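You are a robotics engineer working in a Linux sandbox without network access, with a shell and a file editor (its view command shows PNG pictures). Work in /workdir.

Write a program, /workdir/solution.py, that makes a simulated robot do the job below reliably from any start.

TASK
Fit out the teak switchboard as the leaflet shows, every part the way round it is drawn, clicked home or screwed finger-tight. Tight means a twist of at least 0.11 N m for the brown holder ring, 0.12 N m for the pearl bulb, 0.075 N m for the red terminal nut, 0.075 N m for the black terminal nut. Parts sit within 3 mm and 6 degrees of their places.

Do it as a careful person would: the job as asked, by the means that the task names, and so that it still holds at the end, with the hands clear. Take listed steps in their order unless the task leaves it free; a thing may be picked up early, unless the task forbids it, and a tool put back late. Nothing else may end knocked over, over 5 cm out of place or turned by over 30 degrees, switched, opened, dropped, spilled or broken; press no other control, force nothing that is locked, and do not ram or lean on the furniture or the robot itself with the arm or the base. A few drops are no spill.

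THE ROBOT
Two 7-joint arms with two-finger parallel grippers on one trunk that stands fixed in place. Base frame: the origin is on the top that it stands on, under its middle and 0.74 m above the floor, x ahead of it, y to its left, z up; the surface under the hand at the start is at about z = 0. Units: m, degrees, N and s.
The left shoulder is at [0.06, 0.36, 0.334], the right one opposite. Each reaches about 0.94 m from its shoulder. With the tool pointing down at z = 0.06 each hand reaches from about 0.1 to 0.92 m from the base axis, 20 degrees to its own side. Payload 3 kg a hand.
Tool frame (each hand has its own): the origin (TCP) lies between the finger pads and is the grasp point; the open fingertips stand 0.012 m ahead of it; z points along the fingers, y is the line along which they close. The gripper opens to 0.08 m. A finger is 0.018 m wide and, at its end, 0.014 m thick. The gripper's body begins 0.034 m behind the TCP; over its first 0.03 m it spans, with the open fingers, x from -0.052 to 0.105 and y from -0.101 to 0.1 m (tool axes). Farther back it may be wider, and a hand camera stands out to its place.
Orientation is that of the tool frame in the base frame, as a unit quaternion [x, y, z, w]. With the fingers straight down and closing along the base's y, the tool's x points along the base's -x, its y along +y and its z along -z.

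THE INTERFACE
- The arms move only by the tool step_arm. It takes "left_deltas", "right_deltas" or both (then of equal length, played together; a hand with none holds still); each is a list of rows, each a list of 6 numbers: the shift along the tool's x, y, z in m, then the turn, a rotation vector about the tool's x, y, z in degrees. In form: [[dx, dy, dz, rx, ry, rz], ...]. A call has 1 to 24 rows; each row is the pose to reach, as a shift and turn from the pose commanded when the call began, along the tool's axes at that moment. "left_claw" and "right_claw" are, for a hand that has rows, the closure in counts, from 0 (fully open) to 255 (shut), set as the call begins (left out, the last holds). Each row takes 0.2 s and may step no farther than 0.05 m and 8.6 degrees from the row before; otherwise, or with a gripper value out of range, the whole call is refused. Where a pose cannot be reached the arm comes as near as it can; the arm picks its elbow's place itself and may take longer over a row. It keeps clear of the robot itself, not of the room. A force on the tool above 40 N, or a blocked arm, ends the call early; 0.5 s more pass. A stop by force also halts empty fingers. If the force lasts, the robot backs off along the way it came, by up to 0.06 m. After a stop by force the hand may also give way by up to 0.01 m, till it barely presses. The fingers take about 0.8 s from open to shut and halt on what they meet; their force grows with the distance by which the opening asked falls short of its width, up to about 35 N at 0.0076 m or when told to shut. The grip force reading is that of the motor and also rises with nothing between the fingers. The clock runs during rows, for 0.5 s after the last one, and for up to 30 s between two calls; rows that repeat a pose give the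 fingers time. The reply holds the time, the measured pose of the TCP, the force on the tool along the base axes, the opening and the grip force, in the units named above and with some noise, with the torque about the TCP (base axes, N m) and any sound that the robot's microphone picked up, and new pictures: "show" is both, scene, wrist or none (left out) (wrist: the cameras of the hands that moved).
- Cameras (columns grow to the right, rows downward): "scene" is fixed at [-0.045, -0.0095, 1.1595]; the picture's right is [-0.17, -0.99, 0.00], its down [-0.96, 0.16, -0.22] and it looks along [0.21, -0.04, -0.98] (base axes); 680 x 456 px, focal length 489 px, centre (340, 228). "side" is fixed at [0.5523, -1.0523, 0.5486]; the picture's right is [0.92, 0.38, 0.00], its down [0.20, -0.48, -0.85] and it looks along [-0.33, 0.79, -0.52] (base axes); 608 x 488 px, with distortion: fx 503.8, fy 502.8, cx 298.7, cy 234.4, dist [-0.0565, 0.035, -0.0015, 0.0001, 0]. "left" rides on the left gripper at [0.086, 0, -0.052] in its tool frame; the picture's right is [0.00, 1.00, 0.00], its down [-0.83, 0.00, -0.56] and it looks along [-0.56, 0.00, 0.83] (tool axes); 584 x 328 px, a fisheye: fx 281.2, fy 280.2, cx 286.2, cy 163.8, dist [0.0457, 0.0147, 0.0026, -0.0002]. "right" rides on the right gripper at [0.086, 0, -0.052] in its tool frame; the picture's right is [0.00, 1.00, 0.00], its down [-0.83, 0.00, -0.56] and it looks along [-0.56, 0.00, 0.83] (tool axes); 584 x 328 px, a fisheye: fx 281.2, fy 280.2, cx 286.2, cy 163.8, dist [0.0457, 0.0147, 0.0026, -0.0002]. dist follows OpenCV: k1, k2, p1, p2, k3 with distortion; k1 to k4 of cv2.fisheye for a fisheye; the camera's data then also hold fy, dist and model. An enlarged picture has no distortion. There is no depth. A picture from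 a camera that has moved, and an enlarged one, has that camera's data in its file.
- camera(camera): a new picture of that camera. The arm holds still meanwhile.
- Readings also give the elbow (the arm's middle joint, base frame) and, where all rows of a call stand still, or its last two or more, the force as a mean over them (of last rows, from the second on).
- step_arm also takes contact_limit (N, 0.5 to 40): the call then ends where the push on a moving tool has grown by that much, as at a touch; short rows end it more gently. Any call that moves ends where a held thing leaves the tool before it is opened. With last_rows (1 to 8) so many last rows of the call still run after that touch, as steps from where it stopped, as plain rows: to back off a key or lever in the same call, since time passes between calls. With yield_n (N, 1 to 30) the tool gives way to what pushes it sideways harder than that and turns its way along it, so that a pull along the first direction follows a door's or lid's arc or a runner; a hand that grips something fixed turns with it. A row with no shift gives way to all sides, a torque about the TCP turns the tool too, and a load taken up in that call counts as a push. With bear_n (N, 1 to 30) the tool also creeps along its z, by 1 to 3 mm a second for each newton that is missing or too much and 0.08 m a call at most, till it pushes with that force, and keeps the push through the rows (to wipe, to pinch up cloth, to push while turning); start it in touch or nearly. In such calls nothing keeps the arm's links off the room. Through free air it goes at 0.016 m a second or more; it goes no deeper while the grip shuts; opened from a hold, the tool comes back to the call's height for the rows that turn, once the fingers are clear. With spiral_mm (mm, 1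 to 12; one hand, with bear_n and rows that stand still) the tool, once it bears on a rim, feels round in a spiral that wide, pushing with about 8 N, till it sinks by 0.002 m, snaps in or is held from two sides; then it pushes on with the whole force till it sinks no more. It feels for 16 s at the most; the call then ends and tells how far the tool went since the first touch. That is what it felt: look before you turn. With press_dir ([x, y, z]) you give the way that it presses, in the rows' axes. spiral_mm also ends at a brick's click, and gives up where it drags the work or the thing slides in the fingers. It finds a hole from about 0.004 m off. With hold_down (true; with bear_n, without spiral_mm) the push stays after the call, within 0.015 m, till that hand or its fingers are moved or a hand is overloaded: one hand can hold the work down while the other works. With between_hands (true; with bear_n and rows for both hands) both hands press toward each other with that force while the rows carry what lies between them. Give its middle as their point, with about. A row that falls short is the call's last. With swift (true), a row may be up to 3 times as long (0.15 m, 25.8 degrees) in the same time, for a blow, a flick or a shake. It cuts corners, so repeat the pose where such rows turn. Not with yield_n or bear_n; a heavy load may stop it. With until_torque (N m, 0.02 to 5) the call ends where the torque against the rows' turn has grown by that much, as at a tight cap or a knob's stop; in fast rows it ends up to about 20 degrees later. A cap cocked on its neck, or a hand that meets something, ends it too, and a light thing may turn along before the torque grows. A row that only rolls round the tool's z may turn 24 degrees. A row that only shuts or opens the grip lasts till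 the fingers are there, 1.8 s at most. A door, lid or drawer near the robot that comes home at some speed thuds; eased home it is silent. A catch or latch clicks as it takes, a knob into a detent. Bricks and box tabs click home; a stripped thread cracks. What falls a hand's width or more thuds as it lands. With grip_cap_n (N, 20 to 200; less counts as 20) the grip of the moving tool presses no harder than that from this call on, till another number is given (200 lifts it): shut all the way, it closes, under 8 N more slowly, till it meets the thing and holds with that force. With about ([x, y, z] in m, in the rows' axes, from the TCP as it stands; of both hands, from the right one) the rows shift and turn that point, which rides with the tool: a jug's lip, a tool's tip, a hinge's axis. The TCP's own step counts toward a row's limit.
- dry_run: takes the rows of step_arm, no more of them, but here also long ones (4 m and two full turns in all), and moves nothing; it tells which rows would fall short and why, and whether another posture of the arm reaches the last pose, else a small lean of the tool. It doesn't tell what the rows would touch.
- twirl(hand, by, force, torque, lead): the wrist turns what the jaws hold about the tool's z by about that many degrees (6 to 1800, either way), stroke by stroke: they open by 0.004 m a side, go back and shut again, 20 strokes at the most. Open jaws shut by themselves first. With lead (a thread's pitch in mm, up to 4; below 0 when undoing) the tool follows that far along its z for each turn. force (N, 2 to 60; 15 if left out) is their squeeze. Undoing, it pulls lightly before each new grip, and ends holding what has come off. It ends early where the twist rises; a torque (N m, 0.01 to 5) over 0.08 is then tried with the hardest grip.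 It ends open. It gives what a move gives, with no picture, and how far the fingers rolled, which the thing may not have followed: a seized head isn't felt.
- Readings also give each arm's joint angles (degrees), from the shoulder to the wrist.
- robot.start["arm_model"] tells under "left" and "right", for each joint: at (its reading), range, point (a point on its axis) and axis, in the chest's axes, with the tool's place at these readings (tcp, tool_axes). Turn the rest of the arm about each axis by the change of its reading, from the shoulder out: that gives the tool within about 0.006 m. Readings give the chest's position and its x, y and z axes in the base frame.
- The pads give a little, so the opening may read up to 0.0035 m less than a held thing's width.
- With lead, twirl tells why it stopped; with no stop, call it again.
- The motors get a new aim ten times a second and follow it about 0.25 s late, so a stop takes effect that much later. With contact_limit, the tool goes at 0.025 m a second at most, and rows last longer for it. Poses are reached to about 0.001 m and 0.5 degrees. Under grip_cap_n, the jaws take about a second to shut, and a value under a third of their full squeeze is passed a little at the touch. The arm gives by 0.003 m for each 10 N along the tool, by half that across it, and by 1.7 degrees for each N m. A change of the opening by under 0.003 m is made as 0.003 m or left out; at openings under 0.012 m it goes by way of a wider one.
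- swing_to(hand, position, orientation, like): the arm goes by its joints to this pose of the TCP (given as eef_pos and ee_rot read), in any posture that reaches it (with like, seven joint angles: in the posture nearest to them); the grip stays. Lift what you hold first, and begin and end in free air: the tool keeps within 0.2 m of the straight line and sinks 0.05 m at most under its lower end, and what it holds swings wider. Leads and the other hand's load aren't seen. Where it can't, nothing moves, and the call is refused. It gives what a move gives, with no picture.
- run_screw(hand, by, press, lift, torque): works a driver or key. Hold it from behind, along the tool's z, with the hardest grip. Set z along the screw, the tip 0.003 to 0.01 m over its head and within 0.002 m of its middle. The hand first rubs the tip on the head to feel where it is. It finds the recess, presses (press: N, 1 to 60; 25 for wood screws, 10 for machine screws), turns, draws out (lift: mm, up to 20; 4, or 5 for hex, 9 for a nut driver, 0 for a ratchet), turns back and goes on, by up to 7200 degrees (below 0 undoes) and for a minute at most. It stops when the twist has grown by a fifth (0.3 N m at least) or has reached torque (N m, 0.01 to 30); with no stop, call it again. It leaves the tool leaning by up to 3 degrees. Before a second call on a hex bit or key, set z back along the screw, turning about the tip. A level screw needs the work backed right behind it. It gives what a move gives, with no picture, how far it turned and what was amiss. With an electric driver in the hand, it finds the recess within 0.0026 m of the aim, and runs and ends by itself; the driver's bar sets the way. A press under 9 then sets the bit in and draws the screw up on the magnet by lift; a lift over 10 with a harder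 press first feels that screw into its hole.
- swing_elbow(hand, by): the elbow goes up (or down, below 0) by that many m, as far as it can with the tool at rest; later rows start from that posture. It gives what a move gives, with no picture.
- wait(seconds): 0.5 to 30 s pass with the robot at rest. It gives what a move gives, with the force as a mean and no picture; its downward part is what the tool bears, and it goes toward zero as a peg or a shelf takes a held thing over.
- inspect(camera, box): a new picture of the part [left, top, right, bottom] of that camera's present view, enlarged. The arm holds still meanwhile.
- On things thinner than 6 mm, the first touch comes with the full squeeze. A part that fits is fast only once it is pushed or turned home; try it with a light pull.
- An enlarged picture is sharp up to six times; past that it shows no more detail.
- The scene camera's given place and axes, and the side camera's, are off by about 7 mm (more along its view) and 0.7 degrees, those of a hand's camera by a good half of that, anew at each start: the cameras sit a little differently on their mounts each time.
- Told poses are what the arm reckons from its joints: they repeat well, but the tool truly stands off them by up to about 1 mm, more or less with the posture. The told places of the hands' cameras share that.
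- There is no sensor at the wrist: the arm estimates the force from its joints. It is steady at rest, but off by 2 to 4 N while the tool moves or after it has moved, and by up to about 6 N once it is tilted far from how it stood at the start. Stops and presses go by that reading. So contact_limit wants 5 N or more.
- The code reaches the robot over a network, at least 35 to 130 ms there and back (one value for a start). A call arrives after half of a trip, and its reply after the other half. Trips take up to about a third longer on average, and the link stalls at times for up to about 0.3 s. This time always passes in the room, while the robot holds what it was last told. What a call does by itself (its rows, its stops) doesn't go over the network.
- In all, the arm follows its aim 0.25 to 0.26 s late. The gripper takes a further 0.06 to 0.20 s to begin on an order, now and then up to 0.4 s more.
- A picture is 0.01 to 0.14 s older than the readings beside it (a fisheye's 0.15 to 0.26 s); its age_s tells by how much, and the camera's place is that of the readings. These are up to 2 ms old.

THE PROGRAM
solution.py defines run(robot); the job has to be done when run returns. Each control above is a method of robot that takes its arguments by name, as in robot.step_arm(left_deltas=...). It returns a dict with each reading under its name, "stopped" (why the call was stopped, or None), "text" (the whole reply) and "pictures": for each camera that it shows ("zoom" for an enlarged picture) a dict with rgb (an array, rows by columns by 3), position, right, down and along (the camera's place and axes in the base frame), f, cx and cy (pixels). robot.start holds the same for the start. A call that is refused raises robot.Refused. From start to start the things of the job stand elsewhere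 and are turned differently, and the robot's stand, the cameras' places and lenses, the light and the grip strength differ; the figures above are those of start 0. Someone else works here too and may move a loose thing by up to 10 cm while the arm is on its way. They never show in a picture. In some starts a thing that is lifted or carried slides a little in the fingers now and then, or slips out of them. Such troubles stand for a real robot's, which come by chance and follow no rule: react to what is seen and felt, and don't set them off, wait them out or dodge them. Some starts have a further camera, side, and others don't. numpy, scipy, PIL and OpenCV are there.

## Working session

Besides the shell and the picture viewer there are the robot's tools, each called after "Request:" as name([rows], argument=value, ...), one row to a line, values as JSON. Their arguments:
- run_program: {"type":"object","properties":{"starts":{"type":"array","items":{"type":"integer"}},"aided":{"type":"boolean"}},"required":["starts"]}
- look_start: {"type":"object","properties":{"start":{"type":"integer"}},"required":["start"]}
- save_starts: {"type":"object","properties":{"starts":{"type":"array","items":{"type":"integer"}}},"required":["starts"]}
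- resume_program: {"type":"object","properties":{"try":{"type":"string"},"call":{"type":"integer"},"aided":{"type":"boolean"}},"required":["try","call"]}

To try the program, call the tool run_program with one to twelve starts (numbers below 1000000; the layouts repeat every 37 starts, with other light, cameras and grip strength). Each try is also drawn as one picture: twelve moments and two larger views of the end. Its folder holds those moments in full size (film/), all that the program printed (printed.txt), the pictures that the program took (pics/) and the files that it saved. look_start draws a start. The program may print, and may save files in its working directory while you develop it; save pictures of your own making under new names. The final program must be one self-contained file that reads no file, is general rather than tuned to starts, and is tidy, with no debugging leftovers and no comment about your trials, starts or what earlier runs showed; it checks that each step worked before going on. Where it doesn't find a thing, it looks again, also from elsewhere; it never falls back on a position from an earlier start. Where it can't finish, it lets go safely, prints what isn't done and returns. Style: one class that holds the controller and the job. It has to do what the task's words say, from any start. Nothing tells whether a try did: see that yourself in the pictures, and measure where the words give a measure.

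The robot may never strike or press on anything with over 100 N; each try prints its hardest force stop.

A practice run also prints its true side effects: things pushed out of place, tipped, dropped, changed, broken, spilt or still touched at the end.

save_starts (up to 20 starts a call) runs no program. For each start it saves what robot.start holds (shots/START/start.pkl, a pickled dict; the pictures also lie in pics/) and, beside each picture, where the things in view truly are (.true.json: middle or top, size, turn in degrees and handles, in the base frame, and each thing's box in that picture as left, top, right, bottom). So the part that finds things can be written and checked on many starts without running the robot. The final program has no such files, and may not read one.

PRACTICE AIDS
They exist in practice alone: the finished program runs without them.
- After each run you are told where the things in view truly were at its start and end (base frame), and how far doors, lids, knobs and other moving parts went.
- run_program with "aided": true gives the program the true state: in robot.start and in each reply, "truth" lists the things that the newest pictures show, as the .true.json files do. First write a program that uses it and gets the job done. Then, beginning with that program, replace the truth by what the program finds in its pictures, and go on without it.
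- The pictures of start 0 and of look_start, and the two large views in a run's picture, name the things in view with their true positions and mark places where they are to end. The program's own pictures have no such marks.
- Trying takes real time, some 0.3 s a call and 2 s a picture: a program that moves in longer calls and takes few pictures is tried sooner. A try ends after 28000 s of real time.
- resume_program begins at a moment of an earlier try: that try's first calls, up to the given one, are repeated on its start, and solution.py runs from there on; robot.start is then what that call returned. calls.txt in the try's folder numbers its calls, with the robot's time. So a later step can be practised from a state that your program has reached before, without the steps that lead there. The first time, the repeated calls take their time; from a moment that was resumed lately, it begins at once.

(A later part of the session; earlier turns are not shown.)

View /workdir/v/b396.png

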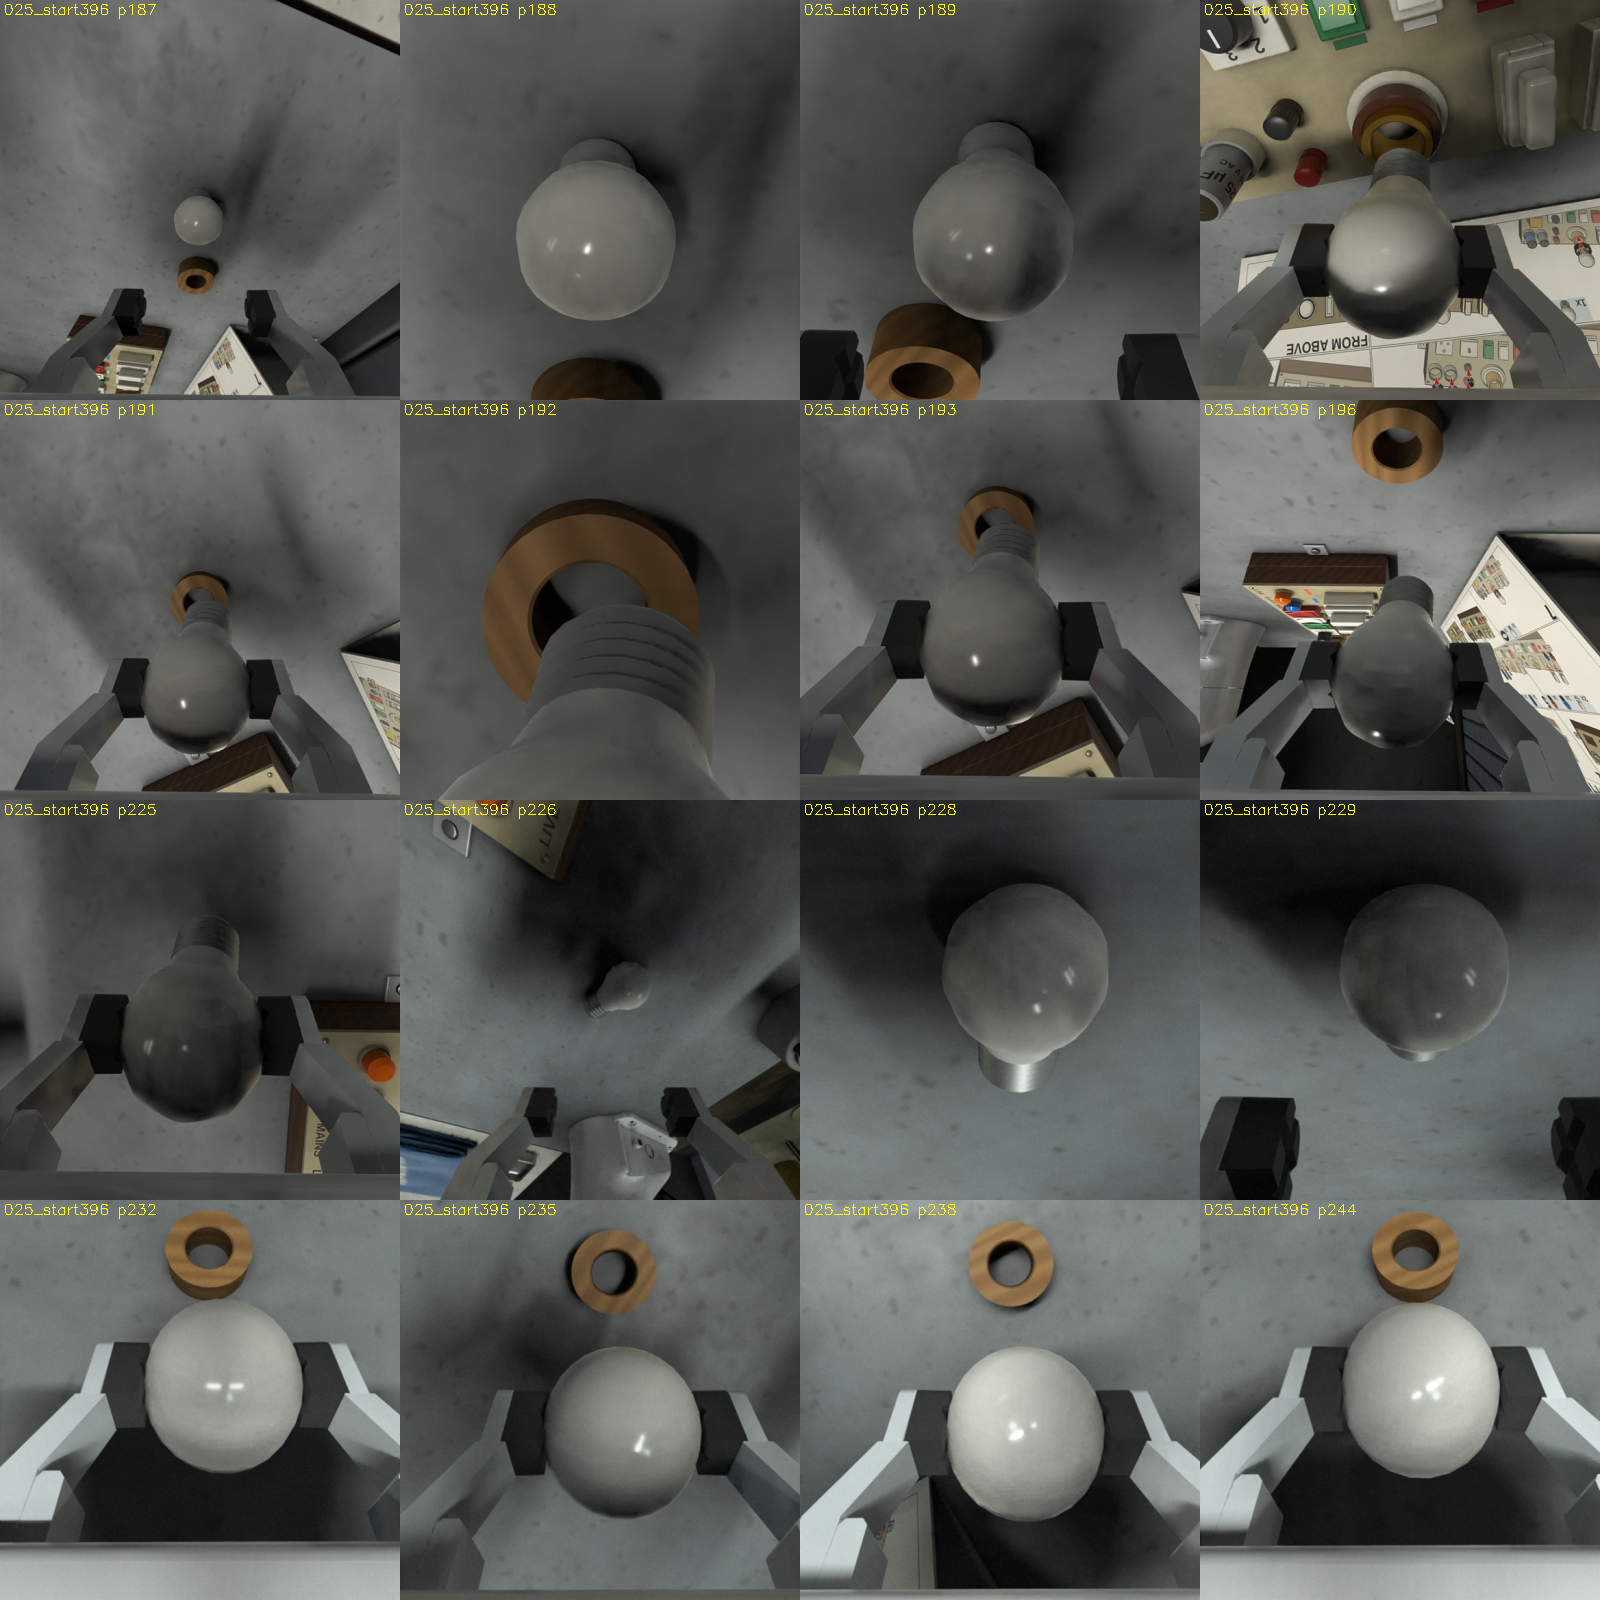

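```bash
cd /workdir; cat src/g_plans.py
```

```text
# ---------------------------------------------------------------- choosing how to hold a part

HOVER = 0.09                            # the hand looks at a part from this far above its grasp
PICK_GAP, SEAT_GAP = 5.5 * MM, 3.5 * MM  # room between each open finger and the part
PALM_GAPS = MM * np.array([3, 3, 7, 10])  # the height that the rest of a hand keeps over each layer of the map
STROKE = 160                            # how far the wrist turns a thread at a time
DEAD_END = 100                          # the cost of a move that brings a part no nearer to its seat
# Ever finer searches for a way to lift a part: the fingers' gap, the step of the tilt, the offsets and the skews.
SEARCHES = ((PICK_GAP, 9, (0,), ((0, 0, 0),)),
            (SEAT_GAP, 3, (-1, -0.5, 0, 0.5, 1), ((0, 0, 0),)),
            (SEAT_GAP, 3, (-1, 0, 1), tuple(itertools.product((-8, 0, 8), (-7, 0, 7), (0,)))))
# For a wedged part: any closing line, and raised fingers.
LAST_RESORT = (2.5 * MM, 6, (-1.4, -0.7, 0, 0.7, 1.4),
               tuple(itertools.product((0,), range(-75, 91, 15), (0, 5.5 * MM))))
FINGER_CORNERS = np.vstack([body.corners for body in fingers(0.02)])


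def effort(room, hand, tools, openings, widths, roll_weight):
    """How awkward each pose of a hand is, by the room about it and the arm's posture; infinite if it can't be.

    The fingers have to be able to close from their opening to a width.
    """
    arm, costs = room.arms[hand], np.full(len(tools), np.inf)
    tips = headroom(room.layers, finger_skin(tools, openings)) < 1.2 * MM
    clear = ~tips[:, 0] & (headroom(room.layers, finger_skin(tools, widths + 2 * MM))[:, 0] > 0)
    tools, both = tools[clear], np.vstack([tools[clear], withdrawn(tools[clear], HOVER)])
    if clear.any():
        joints, reached = solve_arm(arm, both)
        spare = np.minimum(*np.split(np.where(reached, slack(arm, joints), -1), 2))
        body = np.minimum(*np.split(headroom(room.layers, arm_skin(arm, joints, both)), 2)) < PALM_GAPS
        cost = (tips[clear] @ (0, 1.5, 0.4, 0.1) + body @ (0, 0, 1.5, 0.5) + np.maximum(12 - spare, 0) / 8
                + roll_weight * np.abs(joints[:len(tools), 6] - arm.limits[6].mean()) / 400
                + np.linalg.norm(tools[:, :2, 3] - arm.shoulder[:2], axis=1) ** 2
                + 2 * (1 + tools[:, 2, 2]) + 4 * np.abs(tools[:, 2, 1]))
        for snag in room.snags[hand]:
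            gap, swing = apart(tools, snag)
            cost += 6 * np.maximum(1 - gap / 0.03 - swing / 50, 0)
        costs[clear] = np.where((spare < 0) | body[:, 1], np.inf, cost)
    return costs


def efforts(room, ways, poses, roll_weight=1):
    """The cost of each way to hold a part (rows) with the effort of doing so at each of its poses (columns)."""
    tools = np.array(poses)[None] @ np.reshape([way.grasp for way in ways], (-1, 1, 4, 4))
    grips = np.array([[(way.opening, way.width)] * len(poses) for way in ways])
    costs = np.full(tools.shape[:2], np.inf)
    for hand in {way.hand for way in ways}:
        hopeful = (np.array([[way.hand == hand] for way in ways]) & (tools[..., 2, 2] < -0.4) & (np.abs(tools[..., 2, 1]) < 0.6)
                   & (np.linalg.norm(tools[..., :2, 3] - room.arms[hand].shoulder[:2], axis=-1) < 0.92))
        for distance in (0, 0.02, 0.04, 0.06):
            corners = carry_each(withdrawn(tools[hopeful], distance), PALM_CORNERS)
            hopeful[hopeful] = headroom(room.layers, corners)[:, 1] > PALM_GAPS[1]
        if hopeful.any():
            cases, back = np.unique(np.column_stack([tools[hopeful].reshape(-1, 16), grips[hopeful]]).round(6),
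                                    axis=0, return_inverse=True)
            costs[hopeful] = np.concatenate([effort(room, hand, some[:, :16].reshape(-1, 4, 4), *some[:, 16:].T, roll_weight)
                                             for some in np.array_split(cases, 1 + len(cases) // 100)])[back.ravel()]
    return costs + np.reshape([way.cost for way in ways], (-1, 1))


def ways_to_hold(grasps, width, gap, cost):
    """With either hand, each of some poses of the tool in a part's frame."""
    return [Record(hand=hand, grasp=grasp, width=width, opening=width + 2 * gap, cost=cost, goal=None)
            for grasp in grasps for hand in HANDS]


def ranked(ways):
    return sorted((way for way in ways if np.isfinite(way.cost)), key=lambda way: way.cost)


def possible(room, ways, pose):
    """Those of the ways that can take a part in a pose, the cheapest first; strain is their cost so far."""
    costs = efforts(room, ways, [pose]).ravel()
    return ranked(amended(way, cost=cost, strain=cost) for way, cost in zip(ways, costs) if cost < np.inf)


def ways_to_fit(room, seat):
    """The ways to hold a part that take it to its seat; each one's goal is the part's pose on the board."""
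    form = SHAPES[seat.kind]
    ways = [way for hold in form.holds
            for way in ways_to_hold(hold.frames @ DOWN @ shift(z=-PAD_AHEAD), hold.width, SEAT_GAP, 0)]
    goals = np.array([seat.pose @ turn(z=angle) for angle in range(0, 360, form.period or 15)])
    poses = shift(z=1.5 * MM) @ room.board @ goals
    costs = efforts(room, ways, poses)
    if seat.thread:
        costs += efforts(room, ways, poses @ turn(z=-STROKE / 2), roll_weight=30) / 2
    ways = ranked(amended(way, goal=goals[row.argmin()], cost=row.min()) for way, row in zip(ways, costs))
    return [amended(way, opening=way.width + 2 * PICK_GAP, cost=way.cost - ways[0].cost) for way in ways]


def dip(tools, level=0.0):
    """How far hands have to rise for their fingers to clear a level."""
    return np.maximum(0, level + 2 * MM - tools[..., 2, 3] - (tools[..., 2, :3] @ FINGER_CORNERS.T).min(-1))


def ways_to_lift(form, pose, gap, step, offsets, skews):
    """The ways to take a part that rests in a pose.

    The tool tilts about the closing line in steps; the pads may sit off the middle by some shares of
    their play, and the closing line may be skewed by some sets of a slope, a turn and a lift.
    """
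    tilts = np.array([turn(y=tilt) @ shift(z=-PAD_AHEAD) for tilt in range(0, 360, step)])
    corners, ways = carry(pose, form.corners), []
    for rank, hold in enumerate(form.spare_holds):
        for frame, offset, (slope, twist, lift) in itertools.product(pose @ hold.frames, offsets, skews):
            along = unit(np.cross(frame[:3, 1], (0, 0, 1)))
            play = 0.42 * np.ptp(corners @ along) if hold.flat else 5.5 * MM
            tools = about(frame[:3, 3], turn(*slope * along) @ turn(z=twist)) @ shift(*offset * play * along) @ frame @ tilts
            width = hold.width if abs(twist) < 10 else 2 * np.abs((corners - frame[:3, 3]) @ tools[0, :3, 1]).max()
            rises = dip(tools, corners[:, 2].min() + lift + width / 2 * abs(tools[0, 2, 1]))
            tools[:, 2, 3] += rises
            depths = (tools[:, :3, 2] * tools[:, :3, 3]).sum(1) - (tools[:, :3, 2] @ corners.T).min(1)
            tools = tools[(tools[:, 2, 2] < -0.4) & (rises < 8 * MM + lift / 2) & (depths < 30 * MM) & (width < 0.07)]
            ways += ways_to_hold(inverse(pose) @ tools, width, gap,
                                 0.2 * rank + abs(offset) + (abs(slope) + abs(wrap(twist, 90)) + 2 * lift / MM) / 7)
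    return ways


def ways_to_leave(form, ways, stance):
    """Those of the ways that can leave a part in a stance; in a squat one it may tip the last bit by itself.

    Their grasps become the tool's pose over the spot, and their goals the part's.
    """
    squat = carry(stance, form.middle)[2] < 0.012
    rolled = np.array([stance @ turn(z=angle) for angle in range(0, 360, form.alike or 15)])
    for way in ways:
        steepest = min(rolled @ way.grasp, key=lambda tool: round(tool[2, 2] + abs(tool[2, 1]), 3))
        for tip in (0, -9, 9, -18, 18) if squat else (0,):
            goal = grounded(form, steepest @ turn(y=tip) @ inverse(way.grasp))
            fall = dip(goal @ way.grasp)
            tool = shift(z=fall) @ goal @ way.grasp
            if tool[2, 2] < -0.4 and fall < (3 if squat else 0.5) * MM and carry(tool, PALM_CORNERS)[:, 2].min() > PALM_GAPS[1]:
                yield amended(way, grasp=tool, goal=shift(z=fall) @ goal, taken=way,
                              cost=way.cost + abs(tip) / 9 + 3 * (1 + tool[2, 2]))
                break


def free_spots(room):
    """Places on the table with room about them, the best first."""
    clear = CELL * cv2.distanceTransform(np.uint8(room.layers[..., 0] <= 0), cv2.DIST_L2, 3)
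    grid = carry(room.board, np.mgrid[-0.48:0.48:0.015, -0.28:0.2:0.015, -BOARD_HEIGHT:0].reshape(3, -1).T)
    widths = clear[tuple(cell_of(grid).T)]
    reaches = np.array([np.linalg.norm((grid - arm.shoulder)[:, :2], axis=1) for arm in room.arms.values()])
    spots = []
    for index in np.argsort(0.1 * np.abs(reaches - 0.48).min(0) - np.minimum(widths, 0.08)):
        if widths[index] > 0.04 and all(np.linalg.norm(grid[index] - spot) > 0.06 for spot in spots):
            spots.append(grid[index])
    return spots


def ways_to_move(room, thing, ways, rests):
    """Those of the ways that move a thing to where it is easier to fit, the best first, each with its place there.

    It is stood on its foot if that goes well, else laid so that it can be stood up next.
    """
    form, moves = SHAPES[thing.kind], []
    stand, spots = form.attitudes[0], free_spots(room)
    for stance in form.attitudes:
        rests = rests if stance is stand else []
        leaves = {}
        for way in ranked(itertools.islice(ways_to_leave(form, ways, stance), 150)):
            leaves.setdefault((way.hand, round(way.grasp[2, 0], 1)), []).append(way)
        if not leaves or (moves and moves[0].cost < 8):
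            continue
        nexts = ways_to_fit(room, thing.seat) if stance is stand else [
            amended(way.taken, cost=way.cost + 3)
            for way in ways_to_leave(form, ways_to_lift(form, stance, *SEARCHES[0]), stand)]
        firsts = [amended(alike[0], cost=0) for alike in leaves.values()]
        places, costs = [], []
        for rank, spot in enumerate(rests + spots):
            turned = np.array([shift(*spot) @ turn(z=angle) for angle in range(0, 360, 30)])
            onward = efforts(room, nexts, turned @ stance).min(0, initial=DEAD_END)
            costs.append(efforts(room, firsts, turned) + onward + 0.1 * rank - 4 * (rank < len(rests)))
            places.extend(turned)
            if sum(cost.min() < DEAD_END for cost in costs) > 4:
                break
        moves = ranked(moves + [amended(way.taken, cost=way.cost + row.min(), place=places[row.argmin()] @ way.goal)
                                for alike, row in zip(leaves.values(), np.hstack(costs)) for way in alike])
    return moves
```

```bash
cd /workdir; cat src/d_parts.py
```

```text
# ---------------------------------------------------------------- finding the parts

# Ranges of hue, saturation and brightness (the table's is 1), and how softly they end.
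TINTS = {
    "red": ((-10, 8), (0.35, 1), (0.4, 9)),
    "orange": ((15, 27), (0.6, 1), (0.8, 9)),
    "yellow": ((38, 54), (0.5, 1), (0.5, 9)),
    "green": ((115, 160), (0.22, 1), (0.4, 9)),
    "blue": ((200, 235), (0.3, 1), (0.3, 9)),
    "brown": ((6, 22), (0.22, 0.65), (0, 1.1)),
    "wood": ((24, 36), (0.35, 0.8), (0.3, 9)),
    "white": ((-99, 399), (0, 0.16), (1.25, 9)),
    "black": ((-99, 399), (0, 0.18), (0, 0.6)),
    "grey": ((-99, 399), (0, 0.4), (0, 9)),
}
TINT_SOFTNESS = (5, 0.1, 0.25)
BEARINGS = 8                            # edges are sorted into so many directions
LIKELY = 0.45                           # the least merit of a part that counts as found


def study(view, table, cast):
    """Add to a view its maps of edges by direction and, at half size, of tints.

    table tells which cells of the depth picture show the table; cast is the camera's grey.
    """
    rgb = view.rgb / np.float32(cast)
    cells = cv2.resize(rgb.mean(2), table.shape[::-1], interpolation=cv2.INTER_AREA)
    cells[~table] = np.median(cells[table] if table.any() else cells)
    light = cv2.resize(cv2.medianBlur(np.clip(cells, 8, 255).astype(np.uint8), 61), tuple(view.size // 2))
    hsv = cv2.cvtColor(cv2.resize(rgb, tuple(view.size // 2), interpolation=cv2.INTER_AREA) / light[..., None], cv2.COLOR_RGB2HSV)
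    hsv[..., 0] = (hsv[..., 0] + 60) % 360 - 60
    view.tints = {}
    for colour, ranges in TINTS.items():
        low, high = np.float32(ranges).T
        inside = cv2.split(np.minimum(hsv - low, high - hsv) / np.float32(TINT_SOFTNESS))
        view.tints[colour] = np.uint8(255 * np.clip(1 + np.minimum.reduce(inside), 0, 1))
    across, down = (cv2.Sobel(rgb, -1, *order, scale=0.25) / (rgb.mean(2, keepdims=True) + 40) for order in ((1, 0), (0, 1)))
    even, odd = (across ** 2 - down ** 2).sum(2), 2 * (across * down).sum(2)
    edges = []
    for angle in np.arange(BEARINGS) * 2 * np.pi / BEARINGS:
        sharp = np.sqrt(np.maximum(2 * (even * np.cos(angle) + odd * np.sin(angle)) - np.hypot(even, odd), 0))
        edges.append(cv2.GaussianBlur(np.uint8(255 * np.clip(sharp / 0.07 - 0.5, 0, 1)), (0, 0), 0.8))
    view.edges = np.dstack(edges)


def share_shown(view, form, pose):
    return in_sight(view, carry(inverse(view.pose) @ pose, form.spots)).mean()


def likeness(view, form, pose, shifts):
    """How well a view's edges and tints suit a part at each shift from a pose, and what share of it the view shows."""
    seen = inverse(view.pose) @ pose
    share = share_shown(view, form, pose)
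    spots = project(view, carry(seen, form.spots[visible(view, form, seen, form.spots)])) if share > 0.2 else []
    if len(spots) < 5:
        return np.zeros((2, len(shifts))), 0.0
    _, pixels, normals = outline(view, form, seen, 2.5 * MM)
    bearings = np.rint(np.arctan2(normals[:, 1], normals[:, 0]) / np.pi * BEARINGS).astype(int) % BEARINGS
    middle = carry(pose, form.middle)
    moves = glimpse(view, middle + shifts[:, None])[0] - glimpse(view, middle)[0]

    def index(places, scale):
        return np.rint(places / scale).astype(int) @ (1, view.size[0] // scale)

    edges = view.edges.take(BEARINGS * (index(pixels, 1) + index(moves, 1)) + bearings, mode="clip")
    tints = view.tints[form.colour].take(index(spots - 0.5, 2) + index(moves, 2), mode="clip")
    return np.array([edges.sum(1) / (255 * len(pixels) + 1), tints.mean(1) / (255 * form.cover)]), share


def best_nearby(views, form, pose, reach, step=1 * MM):
    """The merit of a part within reach of a pose by all the views together, and the pose that has it."""
    count = int(reach / step + 0.5)
    shifts = step * np.mgrid[-count:count + 1, -count:count + 1, 0:1].reshape(3, -1).T
    total, weight = np.zeros((2, len(shifts))), 1e-9
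    for view in views:
        scores, share = likeness(view, form, pose, shifts)
        total, weight = total + share ** 2 * scores, weight + share ** 2
    merits = total[0] / max(weight, 0.5) * np.minimum(total[1] / weight, 1)
    return merits.max(), shift(*shifts[merits.argmax()]) @ pose


def ground_point(view, pixel, height):
    """Where the ray through a pixel comes down to a height."""
    ray = view.pose[:3, :3] @ rays_of(view, np.asarray(pixel, float))
    return view.pose[:3, 3] + ray * (height - view.pose[2, 3]) / min(ray[2], -0.05)


def leads(view, form, unexplained):
    """Pixels at which a patch of a part's colour has edges about it."""
    scale = view.f / view.pose[2, 3] / 2
    busy = cv2.resize(view.edges.max(2), tuple(view.size // 2), interpolation=cv2.INTER_AREA) * unexplained / 255
    tinted = view.tints[form.colour] * unexplained / 255
    busy, tinted = (cv2.GaussianBlur(image, (0, 0), 0.35 * form.radius * scale) for image in (busy, tinted))
    strength = tinted * np.sqrt(busy)
    size = 2 * int(0.6 * form.radius * scale) + 1
    peaks = np.argwhere((strength == cv2.dilate(strength, np.ones((size, size)))) & (tinted > 0.06) & (busy > 0.08))
    return [2 * peak[::-1] + 0.5 for peak in sorted(peaks, key=lambda peak: -strength[tuple(peak)])[:8]]


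def spins(form, pose):
    """The turn about the vertical after which a part shows the same outline again (0: any turn)."""
    return form.alike if abs(pose[2, 2]) > 0.999 else 360


def guess_poses(view, form, pixel, stances):
    """The likeliest poses of a part whose colour shows at a pixel, best first, with their merits."""
    guesses = []
    for stance in stances:
        for angle in range(0, spins(form, stance) or 1, 10 if form.radius > 0.025 else 20):
            pose = turn(z=angle) @ stance
            middle = carry(pose, form.heart)
            pose = shift(*ground_point(view, pixel, middle[2]) - middle) @ pose
            guesses.append(best_nearby([view], form, pose, 0.55 * form.radius, 1.6 * MM))
    return sorted(guesses, key=lambda guess: -guess[0])


def fit_resting(views, form, pose, reaches=(3, 2, 1.2), loose=0.0):
    """Like fit_pose, for a part that can only slide and spin; `loose` lets it rise and lean as well."""
    middle = carry(pose, form.middle)

    def moved(numbers):
        return shift(*numbers[:3] * MM) @ about(middle, turn(*numbers[3:])) @ pose

    spin = 8 if spins(form, pose) else 0
    numbers, support = fit_edges(views, form, lambda numbers, view: inverse(view.pose) @ moved(numbers),
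                                 np.maximum((5, 5, loose / 2, loose, loose, spin), 1e-3), np.array(reaches) * MM, 1.5 * MM)
    return moved(numbers), support


def evidence(views, form, pose, support):
    """How much speaks for a pose whose edges have some support: the more of them show, the more it is."""
    edges = sum(len(outline(view, form, inverse(view.pose) @ pose, MM)[0]) for view in views)
    return max(support - 0.55, 0) * edges + support


def sighting(views, form, pose, loose):
    """What the views make of a guess at a part."""
    views = [view for view in views if glimpse(view, carry(pose, form.middle))[1]]
    merit, pose = best_nearby(views, form, pose, 6 * MM)
    if merit > 0.25:
        fitted = fit_resting(views, form, pose, (6, 5, 4, 3, 2, 1.2) if loose else (2.5, 1.5), loose)[0]
        merit, pose = max((merit, pose), best_nearby(views, form, fitted, 1 * MM, 0.5 * MM), key=lambda fit: fit[0])
    shadowy = form.colour == "black"            # shadows pass for black things, so these have to fit better
    return Record(pose=pose, loose=loose, merit=merit ** (1.7 if shadowy else 1))


def sightings(views, form, stances, loose):
    """All the places at which the views might show a part."""
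    found, tried = [], []
    for view in views:
        for pixel in leads(view, form, view.unexplained):
            if sum(np.linalg.norm(ground_point(view, pixel, spot[2]) - spot) < 0.7 * form.radius for spot in tried) < 2:
                guesses = guess_poses(view, form, pixel, stances)[:1 + len(stances) // 2]
                tried += [carry(guesses[0][1], form.heart)] * (2 if guesses[0][0] > LIKELY + 0.1 else 1)
                found += [sighting(views, form, pose, loose) for merit, pose in guesses if merit > 0.3]
    return found


def guises(form, stage):
    """The looks and stances of a part to search for: standing (0), lying (1), leaning (2) or on the board (3)."""
    floor, body = shift(z=BOARD_HEIGHT * (stage == 3)), form.solids[0]
    shaded = amended(form, cover=0.3) if stage and form.colour == "white" else form
    yield shaded, floor @ (form.attitudes[:1], form.attitudes[1:], form.leanings, form.attitudes + form.leanings)[stage]
    if stage and body.colour == "slate":        # a module on its face shows little but its grey body
        grey = amended(form, colour="grey", cover=1.0, spots=skin([body], 8 * MM), heart=body.middle)
        yield grey, floor @ ([form.attitudes[-1]] * (stage != 2) + [grounded(form, turn(x=150))] * (stage > 1))


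def middle_of(thing):
    return carry(thing.pose, SHAPES[thing.kind].middle)


def share_out(found, kinds):
    """A likely sighting, or None, for each of the kinds, and no two at one place."""
    places = []
    for one in sorted(found, key=lambda one: -one.merit):
        if one.merit > LIKELY:
            same = [place for place in places if np.linalg.norm((middle_of(place[0]) - middle_of(one))[:2])
                    < 0.75 * max(SHAPES[thing.kind].radius for thing in (place[0], one))]
            if not same:
                places.append([])
            (same[0] if same else places[-1]).append(one)
    table = [[next((one for one in place if one.kind == kind), None) for place in places] for kind in kinds]
    merits = np.array([[one.merit if one else 0 for one in row] for row in table]).reshape(len(kinds), len(places))
    columns = dict(zip(*linear_sum_assignment(-merits ** 2)))
    return [table[row][columns[row]] if row in columns else None for row in range(len(kinds))]


def lowest(thing):
    return carry(thing.pose, SHAPES[thing.kind].corners)[:, 2].min()


def turned_over(thing, change):
    """The pose in which a thing would rest where it is after a turn about its own axes."""
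    form = SHAPES[thing.kind]
    pose = thing.pose @ about(form.heart, change)
    if thing.loose:
        return pose
    spun = [attitude @ turn(z=angle) for attitude in form.attitudes for angle in range(0, 360, form.alike or 15)]
    up = max((attitude[2, :3] for attitude in spun), key=lambda up: up @ pose[2, :3])
    axis = np.cross(up, pose[2, :3])
    righting = turn(*unit(axis) * np.degrees(np.arcsin(min(np.linalg.norm(axis), 1))))
    return grounded(form, pose @ about(form.heart, righting), lowest(thing))


def poses_at(thing):
    """Poses in all the attitudes that a thing might rest in where it is."""
    form = SHAPES[thing.kind]
    heart = carry(thing.pose, form.heart)
    poses = [turn(z=angle) @ attitude for attitude in form.attitudes for angle in range(0, spins(form, attitude) or 1, 20)]
    return [shift(*(heart - carry(pose, form.heart))[:2], lowest(thing)) @ pose for pose in poses]


def read_ink(view, form, pose):
    """The pose of a part spun till its ink lies where a view shows it, and how clearly that spin wins."""
    angles = np.arange(0, form.period, min(form.alike, 90) or 1)
    spots = carry_each(np.array([turn(z=angle) for angle in angles]), form.ink)
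    facing = unit(carry(inverse(pose), view.pose[:3, 3]) - form.ink[0])[2]
    if facing < 0.25 or not glimpse(view, carry(pose, spots))[1].all():
        return pose, 0.0
    image = np.maximum(view.rgb @ np.float32(form.ink_filter), 0)
    shades = np.array([sample(image, glimpse(view, carry(pose @ shift(*slip), spots))[0]).mean(1)
                       for slip in itertools.product(np.linspace(-0.75, 0.75, 7) * MM, repeat=2)])
    scores = (form.ink_gain * np.log((shades + 10) / (np.median(shades) + 10))).max(0)
    best = angles[scores.argmax()]
    offsets = wrap(angles - best, form.period)
    weights = np.maximum(scores - 0.5 * scores.max(), 0) * (np.abs(offsets) < 45) + 1e-9 * (offsets == 0)
    return pose @ turn(z=best + np.average(offsets, weights=weights)), scores.max() - scores[np.abs(offsets) > 45].max()


def fit_held(view, form, tool, held, wary):
    """The pose of a held part in the tool's frame; wary makes it readier to believe that the part has slid."""
    def moved(numbers):
        return shift(*numbers[:3] * MM) @ turn(y=numbers[3]) @ held

    def place(numbers, view):
        return inverse(view.pose) @ tool @ moved(numbers)

    numbers, support = fit_edges([view], form, place, (1, 0.5, 0.3, 0.5), MM * np.array([2.5, 2, 1.2, 1]))
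    if support < (0.8 if wary else 0.65):
        starts = [(-12 * np.sin(np.radians(swung)), 0, sunk, swung) for sunk in (-3, 1, 5, 9) for swung in range(-50, 51, 10)]
        slid = max((fit_edges([view], form, place, (5, 0.5, 3, 15), MM * np.array([4, 3, 2, 1.2, 1]), start=start)
                    for start in starts), key=lambda fit: evidence([view], form, tool @ moved(fit[0]), fit[1]))
        if slid[1] > support + 0.15:
            numbers, support = slid
    return moved(numbers), support
```

```bash
cd /workdir; cat src/b_shapes.py; cat src/c_edges.py
```

```text
# ---------------------------------------------------------------- the things of the job

UPRIGHT = np.eye(4)


def pinch(height, width, across=None):
    """A hold on a part: the pads' height on it, its width there and the closing line's heading.

    A round part has no heading: it can be held any way round. Each frame has the closing line for its y axis.
    """
    headings = range(0, 360, 15) if across is None else (across, across + 180)
    return Record(frames=np.array([shift(z=height * MM) @ turn(z=angle - 90) for angle in headings]),
                  width=width * MM, flat=across is not None)


def endwise(corners):
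    """The hold between the foot and the top of a part that lies on its side."""
    bottom, top = corners[:, 2].min(), corners[:, 2].max()
    middle = shift(*corners[corners[:, 2] == bottom, :2].mean(0), (bottom + top) / 2)
    return Record(frames=np.array([middle @ turn(x=90), middle @ turn(x=-90)]), width=top - bottom, flat=False)


def grounded(form, pose, level=0.0):
    """The pose raised or lowered till the shape touches a level."""
    return shift(z=level - carry(pose, form.corners)[:, 2].min()) @ pose


def part(colour, solids, marks=(), *, ends=(), stands=0, lies=(90,), holds=(), spare_holds=(),
         period, alike=None, ink=(), ink_gain=-1, ink_filter=(0, 1, 0)):
    """A loose part, known by its colour; it leans by `stands` on its foot and by one of `lies` on its side.

    ends are further marks, which tell from close by which way up it is.
    holds suit fitting it and spare_holds moving it about. It looks the same after a turn by
    `period` (0: any turn), its outline after a turn by `alike`; the ink spots tell those turns apart.
    Seen through ink_filter they are lighter than their face or, with an ink_gain below 0, darker.
    """
    spots = skin([body for body in solids if body.colour == colour], 5 * MM)
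    for patch in marks:
        if patch.colour == "open":
            spots = spots[np.linalg.norm(spots[:, :2], axis=1) > patch.corners[:, 0].max()]
    form = shape(solids, marks, colour=colour, spots=spots[::1 + len(spots) // 120], heart=spots.mean(0),
                 cover=1.0 if colour == "grey" else 0.47,       # the share of those spots that should show the colour
                 ends=list(ends), holds=list(holds), spare_holds=list(spare_holds), period=period,
                 alike=period if alike is None else alike,
                 ink=np.array(ink) * MM, ink_gain=ink_gain, ink_filter=ink_filter)
    form.spare_holds.append(endwise(form.corners))
    sides = [turn(z=angle) for angle in range(0, form.alike or 90, 90)]
    lying = [turn(x=angle) @ side for angle in lies for side in sides]
    form.attitudes = [grounded(form, pose) for pose in (turn(x=stands), *lying, turn(x=180))]
    form.leanings = [grounded(form, turn(x=angle) @ side) for side in sides for angle in (32, 57, 127)]
    return form


def switch_module(colour):
    rocker = [solid(colour, MM * np.array([(x, end * y, z) for x in (-8.6, 8.6)
                                           for y, z in ((0, 32), (17, 32), (0, 33.1), (17, 35.2))]))
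              for end in (1, -1)]
    return part(colour, [prism("slate", 0, 24, 20.6, 40.6), pillow(colour, 24, 33, 24.6, 44.6, 1.3), *rocker],
                lies=[85], holds=[pinch(35, 44.6, 90)], period=180,
                spare_holds=[pinch(31, 44.6, 90), pinch(31, 24.6, 0), pinch(10, 40.6, 90), pinch(10, 20.6, 0)])


def square_module(solids, marks, ink):
    return part("white", [prism("slate", 0, 24, 40.6, 40.6), *solids], marks, lies=[85],
                holds=[pinch(35, 44.6, 90), pinch(35, 44.6, 0)], period=360, alike=90, ink=ink,
                spare_holds=[pinch(z, width, across) for z, width in ((31, 44.6), (10, 40.6)) for across in (0, 90)])


def pilot_light(colour):
    return part(colour, [lathe("black", (0, 13), (1.3, 15.6), (23, 15.6)), prism("grey", 23, 26, 20.8),
                         lathe(colour, (26, 18), (34.3, 18), (37.4, 12.2))],
                lies=[84], holds=[pinch(33.4, 20.8)], spare_holds=[pinch(29, 20.8), pinch(10, 15.6)], period=0)


def terminal_nut(colour):
    rims = [mark(None, section(12.8, 16)), mark(None, section(0.5, 16), -1)]
    hole = 3 * [mark(None, section(0, 5.6), -1)]        # it counts threefold, as little else tells the ends apart
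    return part(colour, [lathe(colour, (0, 16), (12.8, 16), (14.3, 10), (15, 3))], ends=rims + hole,
                holds=[pinch(12, 16)], spare_holds=[pinch(12, 16), pinch(3, 16)], period=0)


def capacitor(colour, diameter, height):
    return part(colour, [lathe(colour, (0, diameter - 2), (1, diameter), (height - 1, diameter), (height, diameter - 2))],
                [mark("olive", section(height + 0.2, diameter - 4))],
                holds=[pinch(height - 12, diameter)], spare_holds=[pinch(height - 15, diameter), pinch(15, diameter)],
                period=180, alike=0, ink_gain=0.35, ink_filter=(1, 0, -0.75),
                ink=[(x, y, height + 0.4) for x in np.linspace(-1.8, 1.8, 7) for y in (-4, 4)])


def blot(x, y, z, half):
    return [(x + dx, y + dy, z) for dx in np.linspace(-half, half, 7) for dy in np.linspace(-half, half, 7)]


PINS = (((0, 11), 7, 1), ((9.5, -11), 5, 6), ((-9.5, -11), 5, 6))        # place, diameter, height of the tip

SHAPES = {
    "red switch": switch_module("red"),
    "white switch": switch_module("white"),
    "green switch": switch_module("green"),
    "regulator": square_module(
        [pillow("white", 24, 33, 44.6, 44.6, 1.3), prism("grey", 33, 42.6, 6)], [],
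        [spot for angle in np.radians(np.linspace(-45, 225, 6))
         for spot in blot(16 * np.cos(angle), 16 * np.sin(angle), 33, 2.2)]),
    "outlet": square_module(
        [prism("white", 24, 33, 44.6, 44.6)],
        [mark(None, section(33, 44.6, 44.6))] + [mark("black", section(33, size + 0.9, at=at)) for at, size, _ in PINS],
        [spot for at, _, _ in PINS for spot in blot(*at, 33, 1.8)]),
    "fuse carrier": part(
        "white", [prism("grey", 0, 16, 14.8, 44.8), pillow("white", 16, 20, 23, 54, 1), pillow("white", 16, 36, 13, 40, 2.4)],
        lies=[74, 90, 108], holds=[pinch(32, 13, 0), pinch(32, 40, 90)], period=180,
        spare_holds=[pinch(34, 13, 0), pinch(34, 40, 90), pinch(18, 54, 90), pinch(18, 23, 0)]),
    "orange pilot light": pilot_light("orange"),
    "blue pilot light": pilot_light("blue"),
    "red nut": terminal_nut("red"),
    "black nut": terminal_nut("black"),
    "grey capacitor": capacitor("grey", 27, 50),
    "blue capacitor": capacitor("blue", 30, 56),
    "knob": part(
        "black", [lathe("black", (0, 24), (14.8, 24), (16.2, 21.6))],
        holds=[pinch(12.5, 24, 22.5 + 45 * flat) for flat in range(4)], spare_holds=[pinch(12.5, 24), pinch(3.5, 24)],
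        period=360, alike=0, ink_gain=0.4, ink=[(x, y, 16.4) for x in (-0.4, 0, 0.4) for y in np.linspace(3, 9.5, 8)]),
    "tester": part(
        "yellow", [pillow("yellow", 20.4, 44.4, 40, 40, 4.2)]
        + [lathe("brass", (tip, size - 2), (tip + 1, size), (20.4, size), at=at) for at, size, tip in PINS],
        holds=[pinch(34, 40, 0), pinch(34, 40, 90)], spare_holds=[pinch(32.4, 40, 0), pinch(32.4, 40, 90)],
        stands=12.8, period=360, ink=[spot for x in (-11.3, 0, 11.3) for spot in blot(x, 7.7, 44.4, 2)]),
    "holder ring": part(
        "brown", [lathe("brown", (0, 49), (15, 49), (16, 47))], [mark("open", section(16, 38.5))],
        holds=[pinch(12, 49)], spare_holds=[pinch(12, 49), pinch(4, 49)], period=0),
    "bulb": part(
        "white", [lathe("grey", (0, 11), (6.3, 26), (24.4, 26)), lathe("white", (24.4, 26), (34, 28.4)),
                  lathe("white", *[(50.8 + 22.5 * np.sin(a), 45 * np.cos(a)) for a in np.radians(np.arange(-48, 90, 12))])],
        lies=[78], holds=[pinch(50.8, 45)], spare_holds=[pinch(50.8, 45)], period=0),
    "square rest": part("wood", [prism("wood", 0, 24, 46, 46)],
                        [mark(None, section(24, 46, 46)), mark("open", section(24, 32, 32))], period=90),
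    "round rest": part("wood", [prism("wood", 0, 24, 52)],
                       [mark(None, section(24, 52)), mark("open", section(24, 28))], period=0),
}


def seat(kind, x, y, z, mouth, **thread):
    """Where a part belongs on the board: its foot's place, and the height at which the foot enters.

    A thread has a pitch (mm), a length over which the part is turned, and a finger-tight torque (N m).
    """
    return Record(kind=kind, pose=shift(x * MM, y * MM, z * MM), depth=(mouth - z) * MM,
                  thread=Record(**thread) if thread else None)


# In the order of the leaflet's steps.
SEATS = (
    seat("red switch", -75, -40, -24, 0),
    seat("white switch", -37, -40, -24, 0),
    seat("green switch", 1, -40, -24, 0),

    seat("regulator", 52, -40, -24, 0),
    seat("outlet", 118, -40, -24, 0),

    seat("fuse carrier", -128, 36, 0, 16),
    seat("fuse carrier", -84, 36, 0, 16),
    seat("orange pilot light", -141, -40, -23, 0),
    seat("blue pilot light", -108, -40, -23, 0),

    seat("red nut", 52, 56, 6.3, 16, pitch=0.8, length=5 * MM, torque=0.12),
    seat("black nut", 52, 18, 6.3, 16, pitch=0.8, length=5 * MM, torque=0.12),
    seat("grey capacitor", 97, 36, 0, 14),
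    seat("blue capacitor", 137, 36, 0, 14),

    seat("tester", 118, -40, -11.4, 8),
    seat("knob", 52, -40, 10, 19),

    seat("holder ring", -12, 36, 9.2, 34, pitch=2.0, length=6 * MM, torque=0.2),
    seat("bulb", -12, 36, 9.5, 34, pitch=3.6, length=9.5 * MM, torque=0.2),
)

BOARD_HEIGHT = 41.8 * MM
OPENINGS = ([section(0, 16.2, at=(x, -40)) for x in (-141, -108)]
            + [section(0, 21.6, 41.6, at=(x, -40)) for x in (-75, -37, 1)]
            + [section(0, 41.6, 41.6, at=(x, -40)) for x in (52, 118)])
BOARD = shape(
    [prism(None, -42, 0, 320, 160), prism(None, -42, -36, 354, 22),
     prism("white", 0, 6, 60, at=(-12, 36)), prism("brass", 6, 34, 37, at=(-12, 36)),
     prism("grey", 0, 14, 33.8, at=(97, 36)), prism("grey", 0, 14, 36.8, at=(137, 36))]
    + [prism("white", 0, 15.7, 26.5, 56.6, at=(x, 36)) for x in (-128, -84)]
    + [prism("grey", 0, 6, 18, at=(52, y)) for y in (18, 56)] + [prism("brass", 6, 15, 5, at=(52, y)) for y in (18, 56)],
    [mark(None, corners) for corners in (
        section(0, 320, 160), *OPENINGS, *(section(0.2, 18, 5, at=(x, -12.5)) for x in (-141, -108, -75, 1)),
        *(section(15.7, *size, at=(x, 36)) for x in (-128, -84) for size in ((16.1, 45.9), (26.5, 56.6))),
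        section(32.7, 27.7, at=(-12, 36)), section(14, 29.5, at=(97, 36)), section(14, 32.5, at=(137, 36)),
        section(14, 33.8, at=(97, 36)), section(14, 36.8, at=(137, 36)))])

TABLE = prism(None, -60, -42, 1160, 800, at=(0, 20))
WIDER_TABLE = prism(None, -60, -42, 1280, 800, at=(0, 20))                              # with the rims of the side tables
BESIDE_TABLE = [prism(None, -42, 110, 600, 900, at=(x, 20)) for x in (-940, 940)]      # room for other people's things

# The leaflet's frame has its origin in the middle of its lower edge; y points away from the reader.
LEAFLET_SHEET = MM * np.array([(210, 128.5, 232), (-210, 128.5, 232), (-210, 0, 4), (210, 0, 4)])
LEAFLET = shape([solid(None, LEAFLET_SHEET - (0, 0, MM), section(0, 420, 260, at=(0, 130)))], [mark(None, LEAFLET_SHEET)])
BEHIND_LEAFLET = prism(None, 0, 1500, 3000, 500, at=(0, 490))

# The robot: what stands on the table in the base frame, and a hand in its tool frame.
TRUNK = [prism(None, 0, 40, 90), prism(None, 0, 115, 120, 50, at=(-25, 0)), prism(None, 0, 1500, 300, 40, at=(-145, 0))]
ARM_FOOT = [lathe(None, (0, 150), (110, 130)), prism(None, 0, 120, 130, 170, at=(-90, 0)), prism(None, 0, 420, 128),
            solid(None, MM * np.array([(x, side * y, z) for x, y in ((22, 75), (2, 96), (-140, 72))
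                                       for side in (1, -1) for z in (0, 16)]))]
PALM = [solid(None, section(-34, 38, 202, 8), section(-95, 63, 206, 12), section(-126, 63, 206, 12)),
        prism(None, -92, -45, 26, 38, at=(-40, 0)),
        solid(None, MM * np.array([(x, y, z) for y in (-16, 16) for x, z in ((76, -59), (96, -45), (106, -61), (86, -75))])),
        solid(None, MM * np.array([(x, y, z) for y in (-6, 6) for x, z in ((30, -98), (30, -84), (86, -72), (86, -58))])),
        prism(None, -290, -100, 100)]
PAD_AHEAD = 3 * MM                      # the middle of the pads lies this far ahead of the tool's origin


def fingers(opening):
    """Both fingers at an opening given in metres."""
    return [solid(None, *(section(z, width, outer - inner, at=(0, side * (opening / MM + inner + outer) / 2))
                          for z, width, inner, outer in piece))
            for side in (1, -1)
            for piece in (((12, 18, 0, 12), (-6, 18, 0, 18)), ((-6, 18, 5, 18), (-24, 21, 10, 26), (-38, 21, 8, 27)))]
# ---------------------------------------------------------------- fitting shapes to edges

COARSE = 4                              # pixels to a cell of a depth picture
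FAR = 2.0                               # the depth of what is not there


def picture_pose(picture):
    """The pose of a camera as the robot tells it."""
    u, _, vt = np.linalg.svd(np.column_stack([picture["right"], picture["down"], picture["along"]]))
    pose = shift(*picture["position"])
    pose[:3, :3] = u @ vt
    return pose


def make_view(picture):
    """A picture without distortion, ready for measuring in."""
    rgb = cv2.GaussianBlur(np.asarray(picture["rgb"], np.uint8), (0, 0), 0.8)
    told = picture_pose(picture)
    return Record(rgb=rgb, f=picture["f"], centre=np.array([picture["cx"], picture["cy"]]) - 0.5,
                  size=np.array(rgb.shape[1::-1]), told=told, pose=told, depth=None)


def project(view, points):
    """Pixels of points that are given in the camera's frame."""
    return points[..., :2] / np.maximum(points[..., 2:], 1e-3) * view.f + view.centre


def rays_of(view, pixels):
    """The rays through some pixels, in the camera's frame and of unit depth."""
    return np.concatenate([(pixels - view.centre) / view.f, np.ones_like(pixels[..., :1])], -1)


def sample(image, pixels):
    pixels = np.asarray(pixels, np.float32)
    return cv2.remap(image, pixels[..., 0], pixels[..., 1], cv2.INTER_LINEAR, borderMode=cv2.BORDER_REPLICATE) / 1.0


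def depth_of(view, scenery):
    """A coarse picture of the depth at which the nearest of some placed bodies lies."""
    depth = np.full(view.size[::-1] // COARSE + 1, FAR, np.float32)
    rays = FAR * rays_of(view, COARSE * (np.indices(depth.shape)[::-1].transpose(1, 2, 0) + 0.5))
    for solids, pose in scenery:
        seen = inverse(view.pose) @ pose
        for body in solids:
            cells = np.clip(project(view, carry(seen, body.corners)) / COARSE, 0, depth.shape[::-1]).astype(int)
            window = np.s_[cells[:, 1].min():cells[:, 1].max() + 1, cells[:, 0].min():cells[:, 0].max() + 1]
            enter, leave = pierce(inverse(seen)[:3, 3], rays[window] @ seen[:3, :3], body)
            depth[window] = np.minimum(depth[window], FAR * np.where(enter < leave, enter, 1))
    return cv2.erode(depth, np.ones((3, 3)))


def in_sight(view, ahead):
    """Which points of the camera's frame lie in the picture and before the known scenery."""
    pixels = project(view, ahead)
    shown = (pixels > 3).all(1) & (pixels < view.size - 4).all(1) & (ahead[:, 2] > 0.02)
    if view.depth is not None:
        columns, rows = (pixels[shown] / COARSE).astype(int).T
        shown[shown] = ahead[shown, 2] < 1.02 * view.depth[rows, columns]
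    return shown


def hidden(points, eye, body):
    """Which points a convex body hides from the eye, all in the body's frame."""
    rays = eye - points
    along = np.clip(((body.middle - points) * rays).sum(1) / (rays * rays).sum(1), 0, 1)
    near = np.linalg.norm(points + along[:, None] * rays - body.middle, axis=1) < body.radius
    if near.any():
        enter, leave = pierce(points[near], rays[near], body, -0.15 * MM)
        near[near] = enter < leave
    return near


def visible(view, form, seen, points):
    """Which points on a shape show when its pose in the camera's frame is `seen`."""
    keep, eye = in_sight(view, carry(seen, points)), inverse(seen)[:3, 3]
    for body in form.solids:
        keep[keep] = ~hidden(points[keep], eye, body)
    return keep


def beads(corners, spacing):
    """Evenly spaced points on a closed polygon, and its direction at each."""
    sides = np.roll(corners, -1, 0) - corners
    lengths = np.linalg.norm(sides, axis=1)
    ends = np.cumsum(lengths)
    count = max(8, int(ends[-1] / spacing))
    way = (np.arange(count) + 0.5) * ends[-1] / count
    side = np.searchsorted(ends, way)
    direction = unit(sides[side])
    return corners[side] + direction * (way - ends[side] + lengths[side])[:, None], direction


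def outline(view, form, seen, spacing):
    """Visible edge points of a shape whose pose in the camera's frame is `seen`.

    Returns the points in the shape's frame, their pixels and the edges' normals in the picture.
    """
    eye = inverse(seen)[:3, 3]
    loops = [spot.corners for spot in form.marks if spot.facing * unit(eye - spot.corners[0])[2] > 0.15]
    for body in form.solids:
        if body.colour:
            pixels = project(view, carry(seen, body.corners)).astype(np.float32)
            loops.append(body.corners[cv2.convexHull(pixels, returnPoints=False)[:, 0]])
    if not loops:
        return np.zeros((0, 3)), np.zeros((0, 2)), np.zeros((0, 2))
    points, directions = map(np.vstack, zip(*(beads(loop, spacing) for loop in loops)))
    pixels, keep = project(view, carry(seen, points)), visible(view, form, seen, points)
    along = unit(project(view, carry(seen, points + 1e-4 * directions)) - pixels)
    return points[keep], pixels[keep], np.column_stack([along[keep, 1], -along[keep, 0]])


def find_edges(view, pixels, normals, reach):
    """The offset along each normal of the likeliest edge within reach, and its contrast."""
    steps = np.arange(-np.ceil(reach) - 2, np.ceil(reach) + 3)
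    line = pixels[:, None] + steps[None, :, None] * normals[:, None]
    beside = normals[:, None, ::-1] * (1, -1)
    profile = sum(sample(view.rgb, line + side * beside) for side in (-2, 0, 2)) / 3
    slope = np.linalg.norm(profile[:, 2:] - profile[:, :-2], axis=2)
    contrast = slope / (profile[:, 1:-1].mean(2) + 40)
    peak = (slope[:, 1:-1] >= slope[:, :-2]) & (slope[:, 1:-1] > slope[:, 2:])
    merit = peak * np.sqrt(np.minimum(contrast[:, 1:-1], 0.6)) * np.exp(-0.5 * (steps[2:-2] / reach) ** 2)
    best = merit.argmax(1) + 1
    rows = np.arange(len(best))
    before, top, after = (slope[rows, best + k] for k in (-1, 0, 1))
    fraction = np.clip(0.5 * (before - after) / np.minimum(before - 2 * top + after, -1e-6), -0.5, 0.5)
    return steps[best + 1] + fraction, contrast[rows, best] * (merit.max(1) > 0)


def fit_edges(views, form, place, spreads, reaches, spacing=1.2 * MM, start=None):
    """Adjust the numbers of `place` until the shape's edges lie on those of the pictures.

    place(numbers, view) is the shape's pose in that camera's frame; spreads say how far each
    number may plausibly be from zero. Returns the numbers and the share of edge points that fit.
    """
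    spreads = np.asarray(spreads, float)
    numbers = np.zeros(len(spreads)) if start is None else np.array(start, float)
    support = 0.0
    for reach in reaches:
        matches = []
        for view in views:
            seen = place(numbers, view)
            points, pixels, normals = outline(view, form, seen, spacing)
            if len(points):
                span = max(2.0, reach * view.f / np.median(carry(seen, points)[:, 2]))
                offsets, contrast = find_edges(view, pixels, normals, span)
                matches.append(Record(view=view, points=points, normals=normals, contrast=contrast,
                                      goals=pixels + offsets[:, None] * normals, span=np.full(len(points), span)))
        if sum(len(match.points) for match in matches) < 12:
            return numbers, 0.0

        def misfit(trial):
            return np.concatenate([
                ((project(m.view, carry(place(trial, m.view), m.points)) - m.goals) * m.normals).sum(1)
                for m in matches])

        contrast = np.concatenate([match.contrast for match in matches])
        span = np.concatenate([match.span for match in matches])
        errors = misfit(numbers)
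        slopes = np.column_stack([(misfit(numbers + 1e-3 * step) - errors) / 1e-3 for step in np.diag(spreads)])
        change = np.zeros(len(spreads))
        for scale in (0.6, 0.4, 0.3, 0.25):
            weights = np.clip(contrast / 0.15, 0, 1) ** 2 / (1 + ((errors + slopes @ change) / (scale * span)) ** 2) ** 2
            weighted = slopes.T * (weights / (scale * span) ** 2)
            change = -np.linalg.solve(weighted @ slopes + np.eye(len(spreads)), weighted @ errors + numbers / spreads)
        numbers = numbers + change * spreads
        support = np.mean((np.abs(errors + slopes @ change) < 0.5 * span) * np.clip((contrast - 0.03) / 0.05, 0, 1))
    return numbers, support
```

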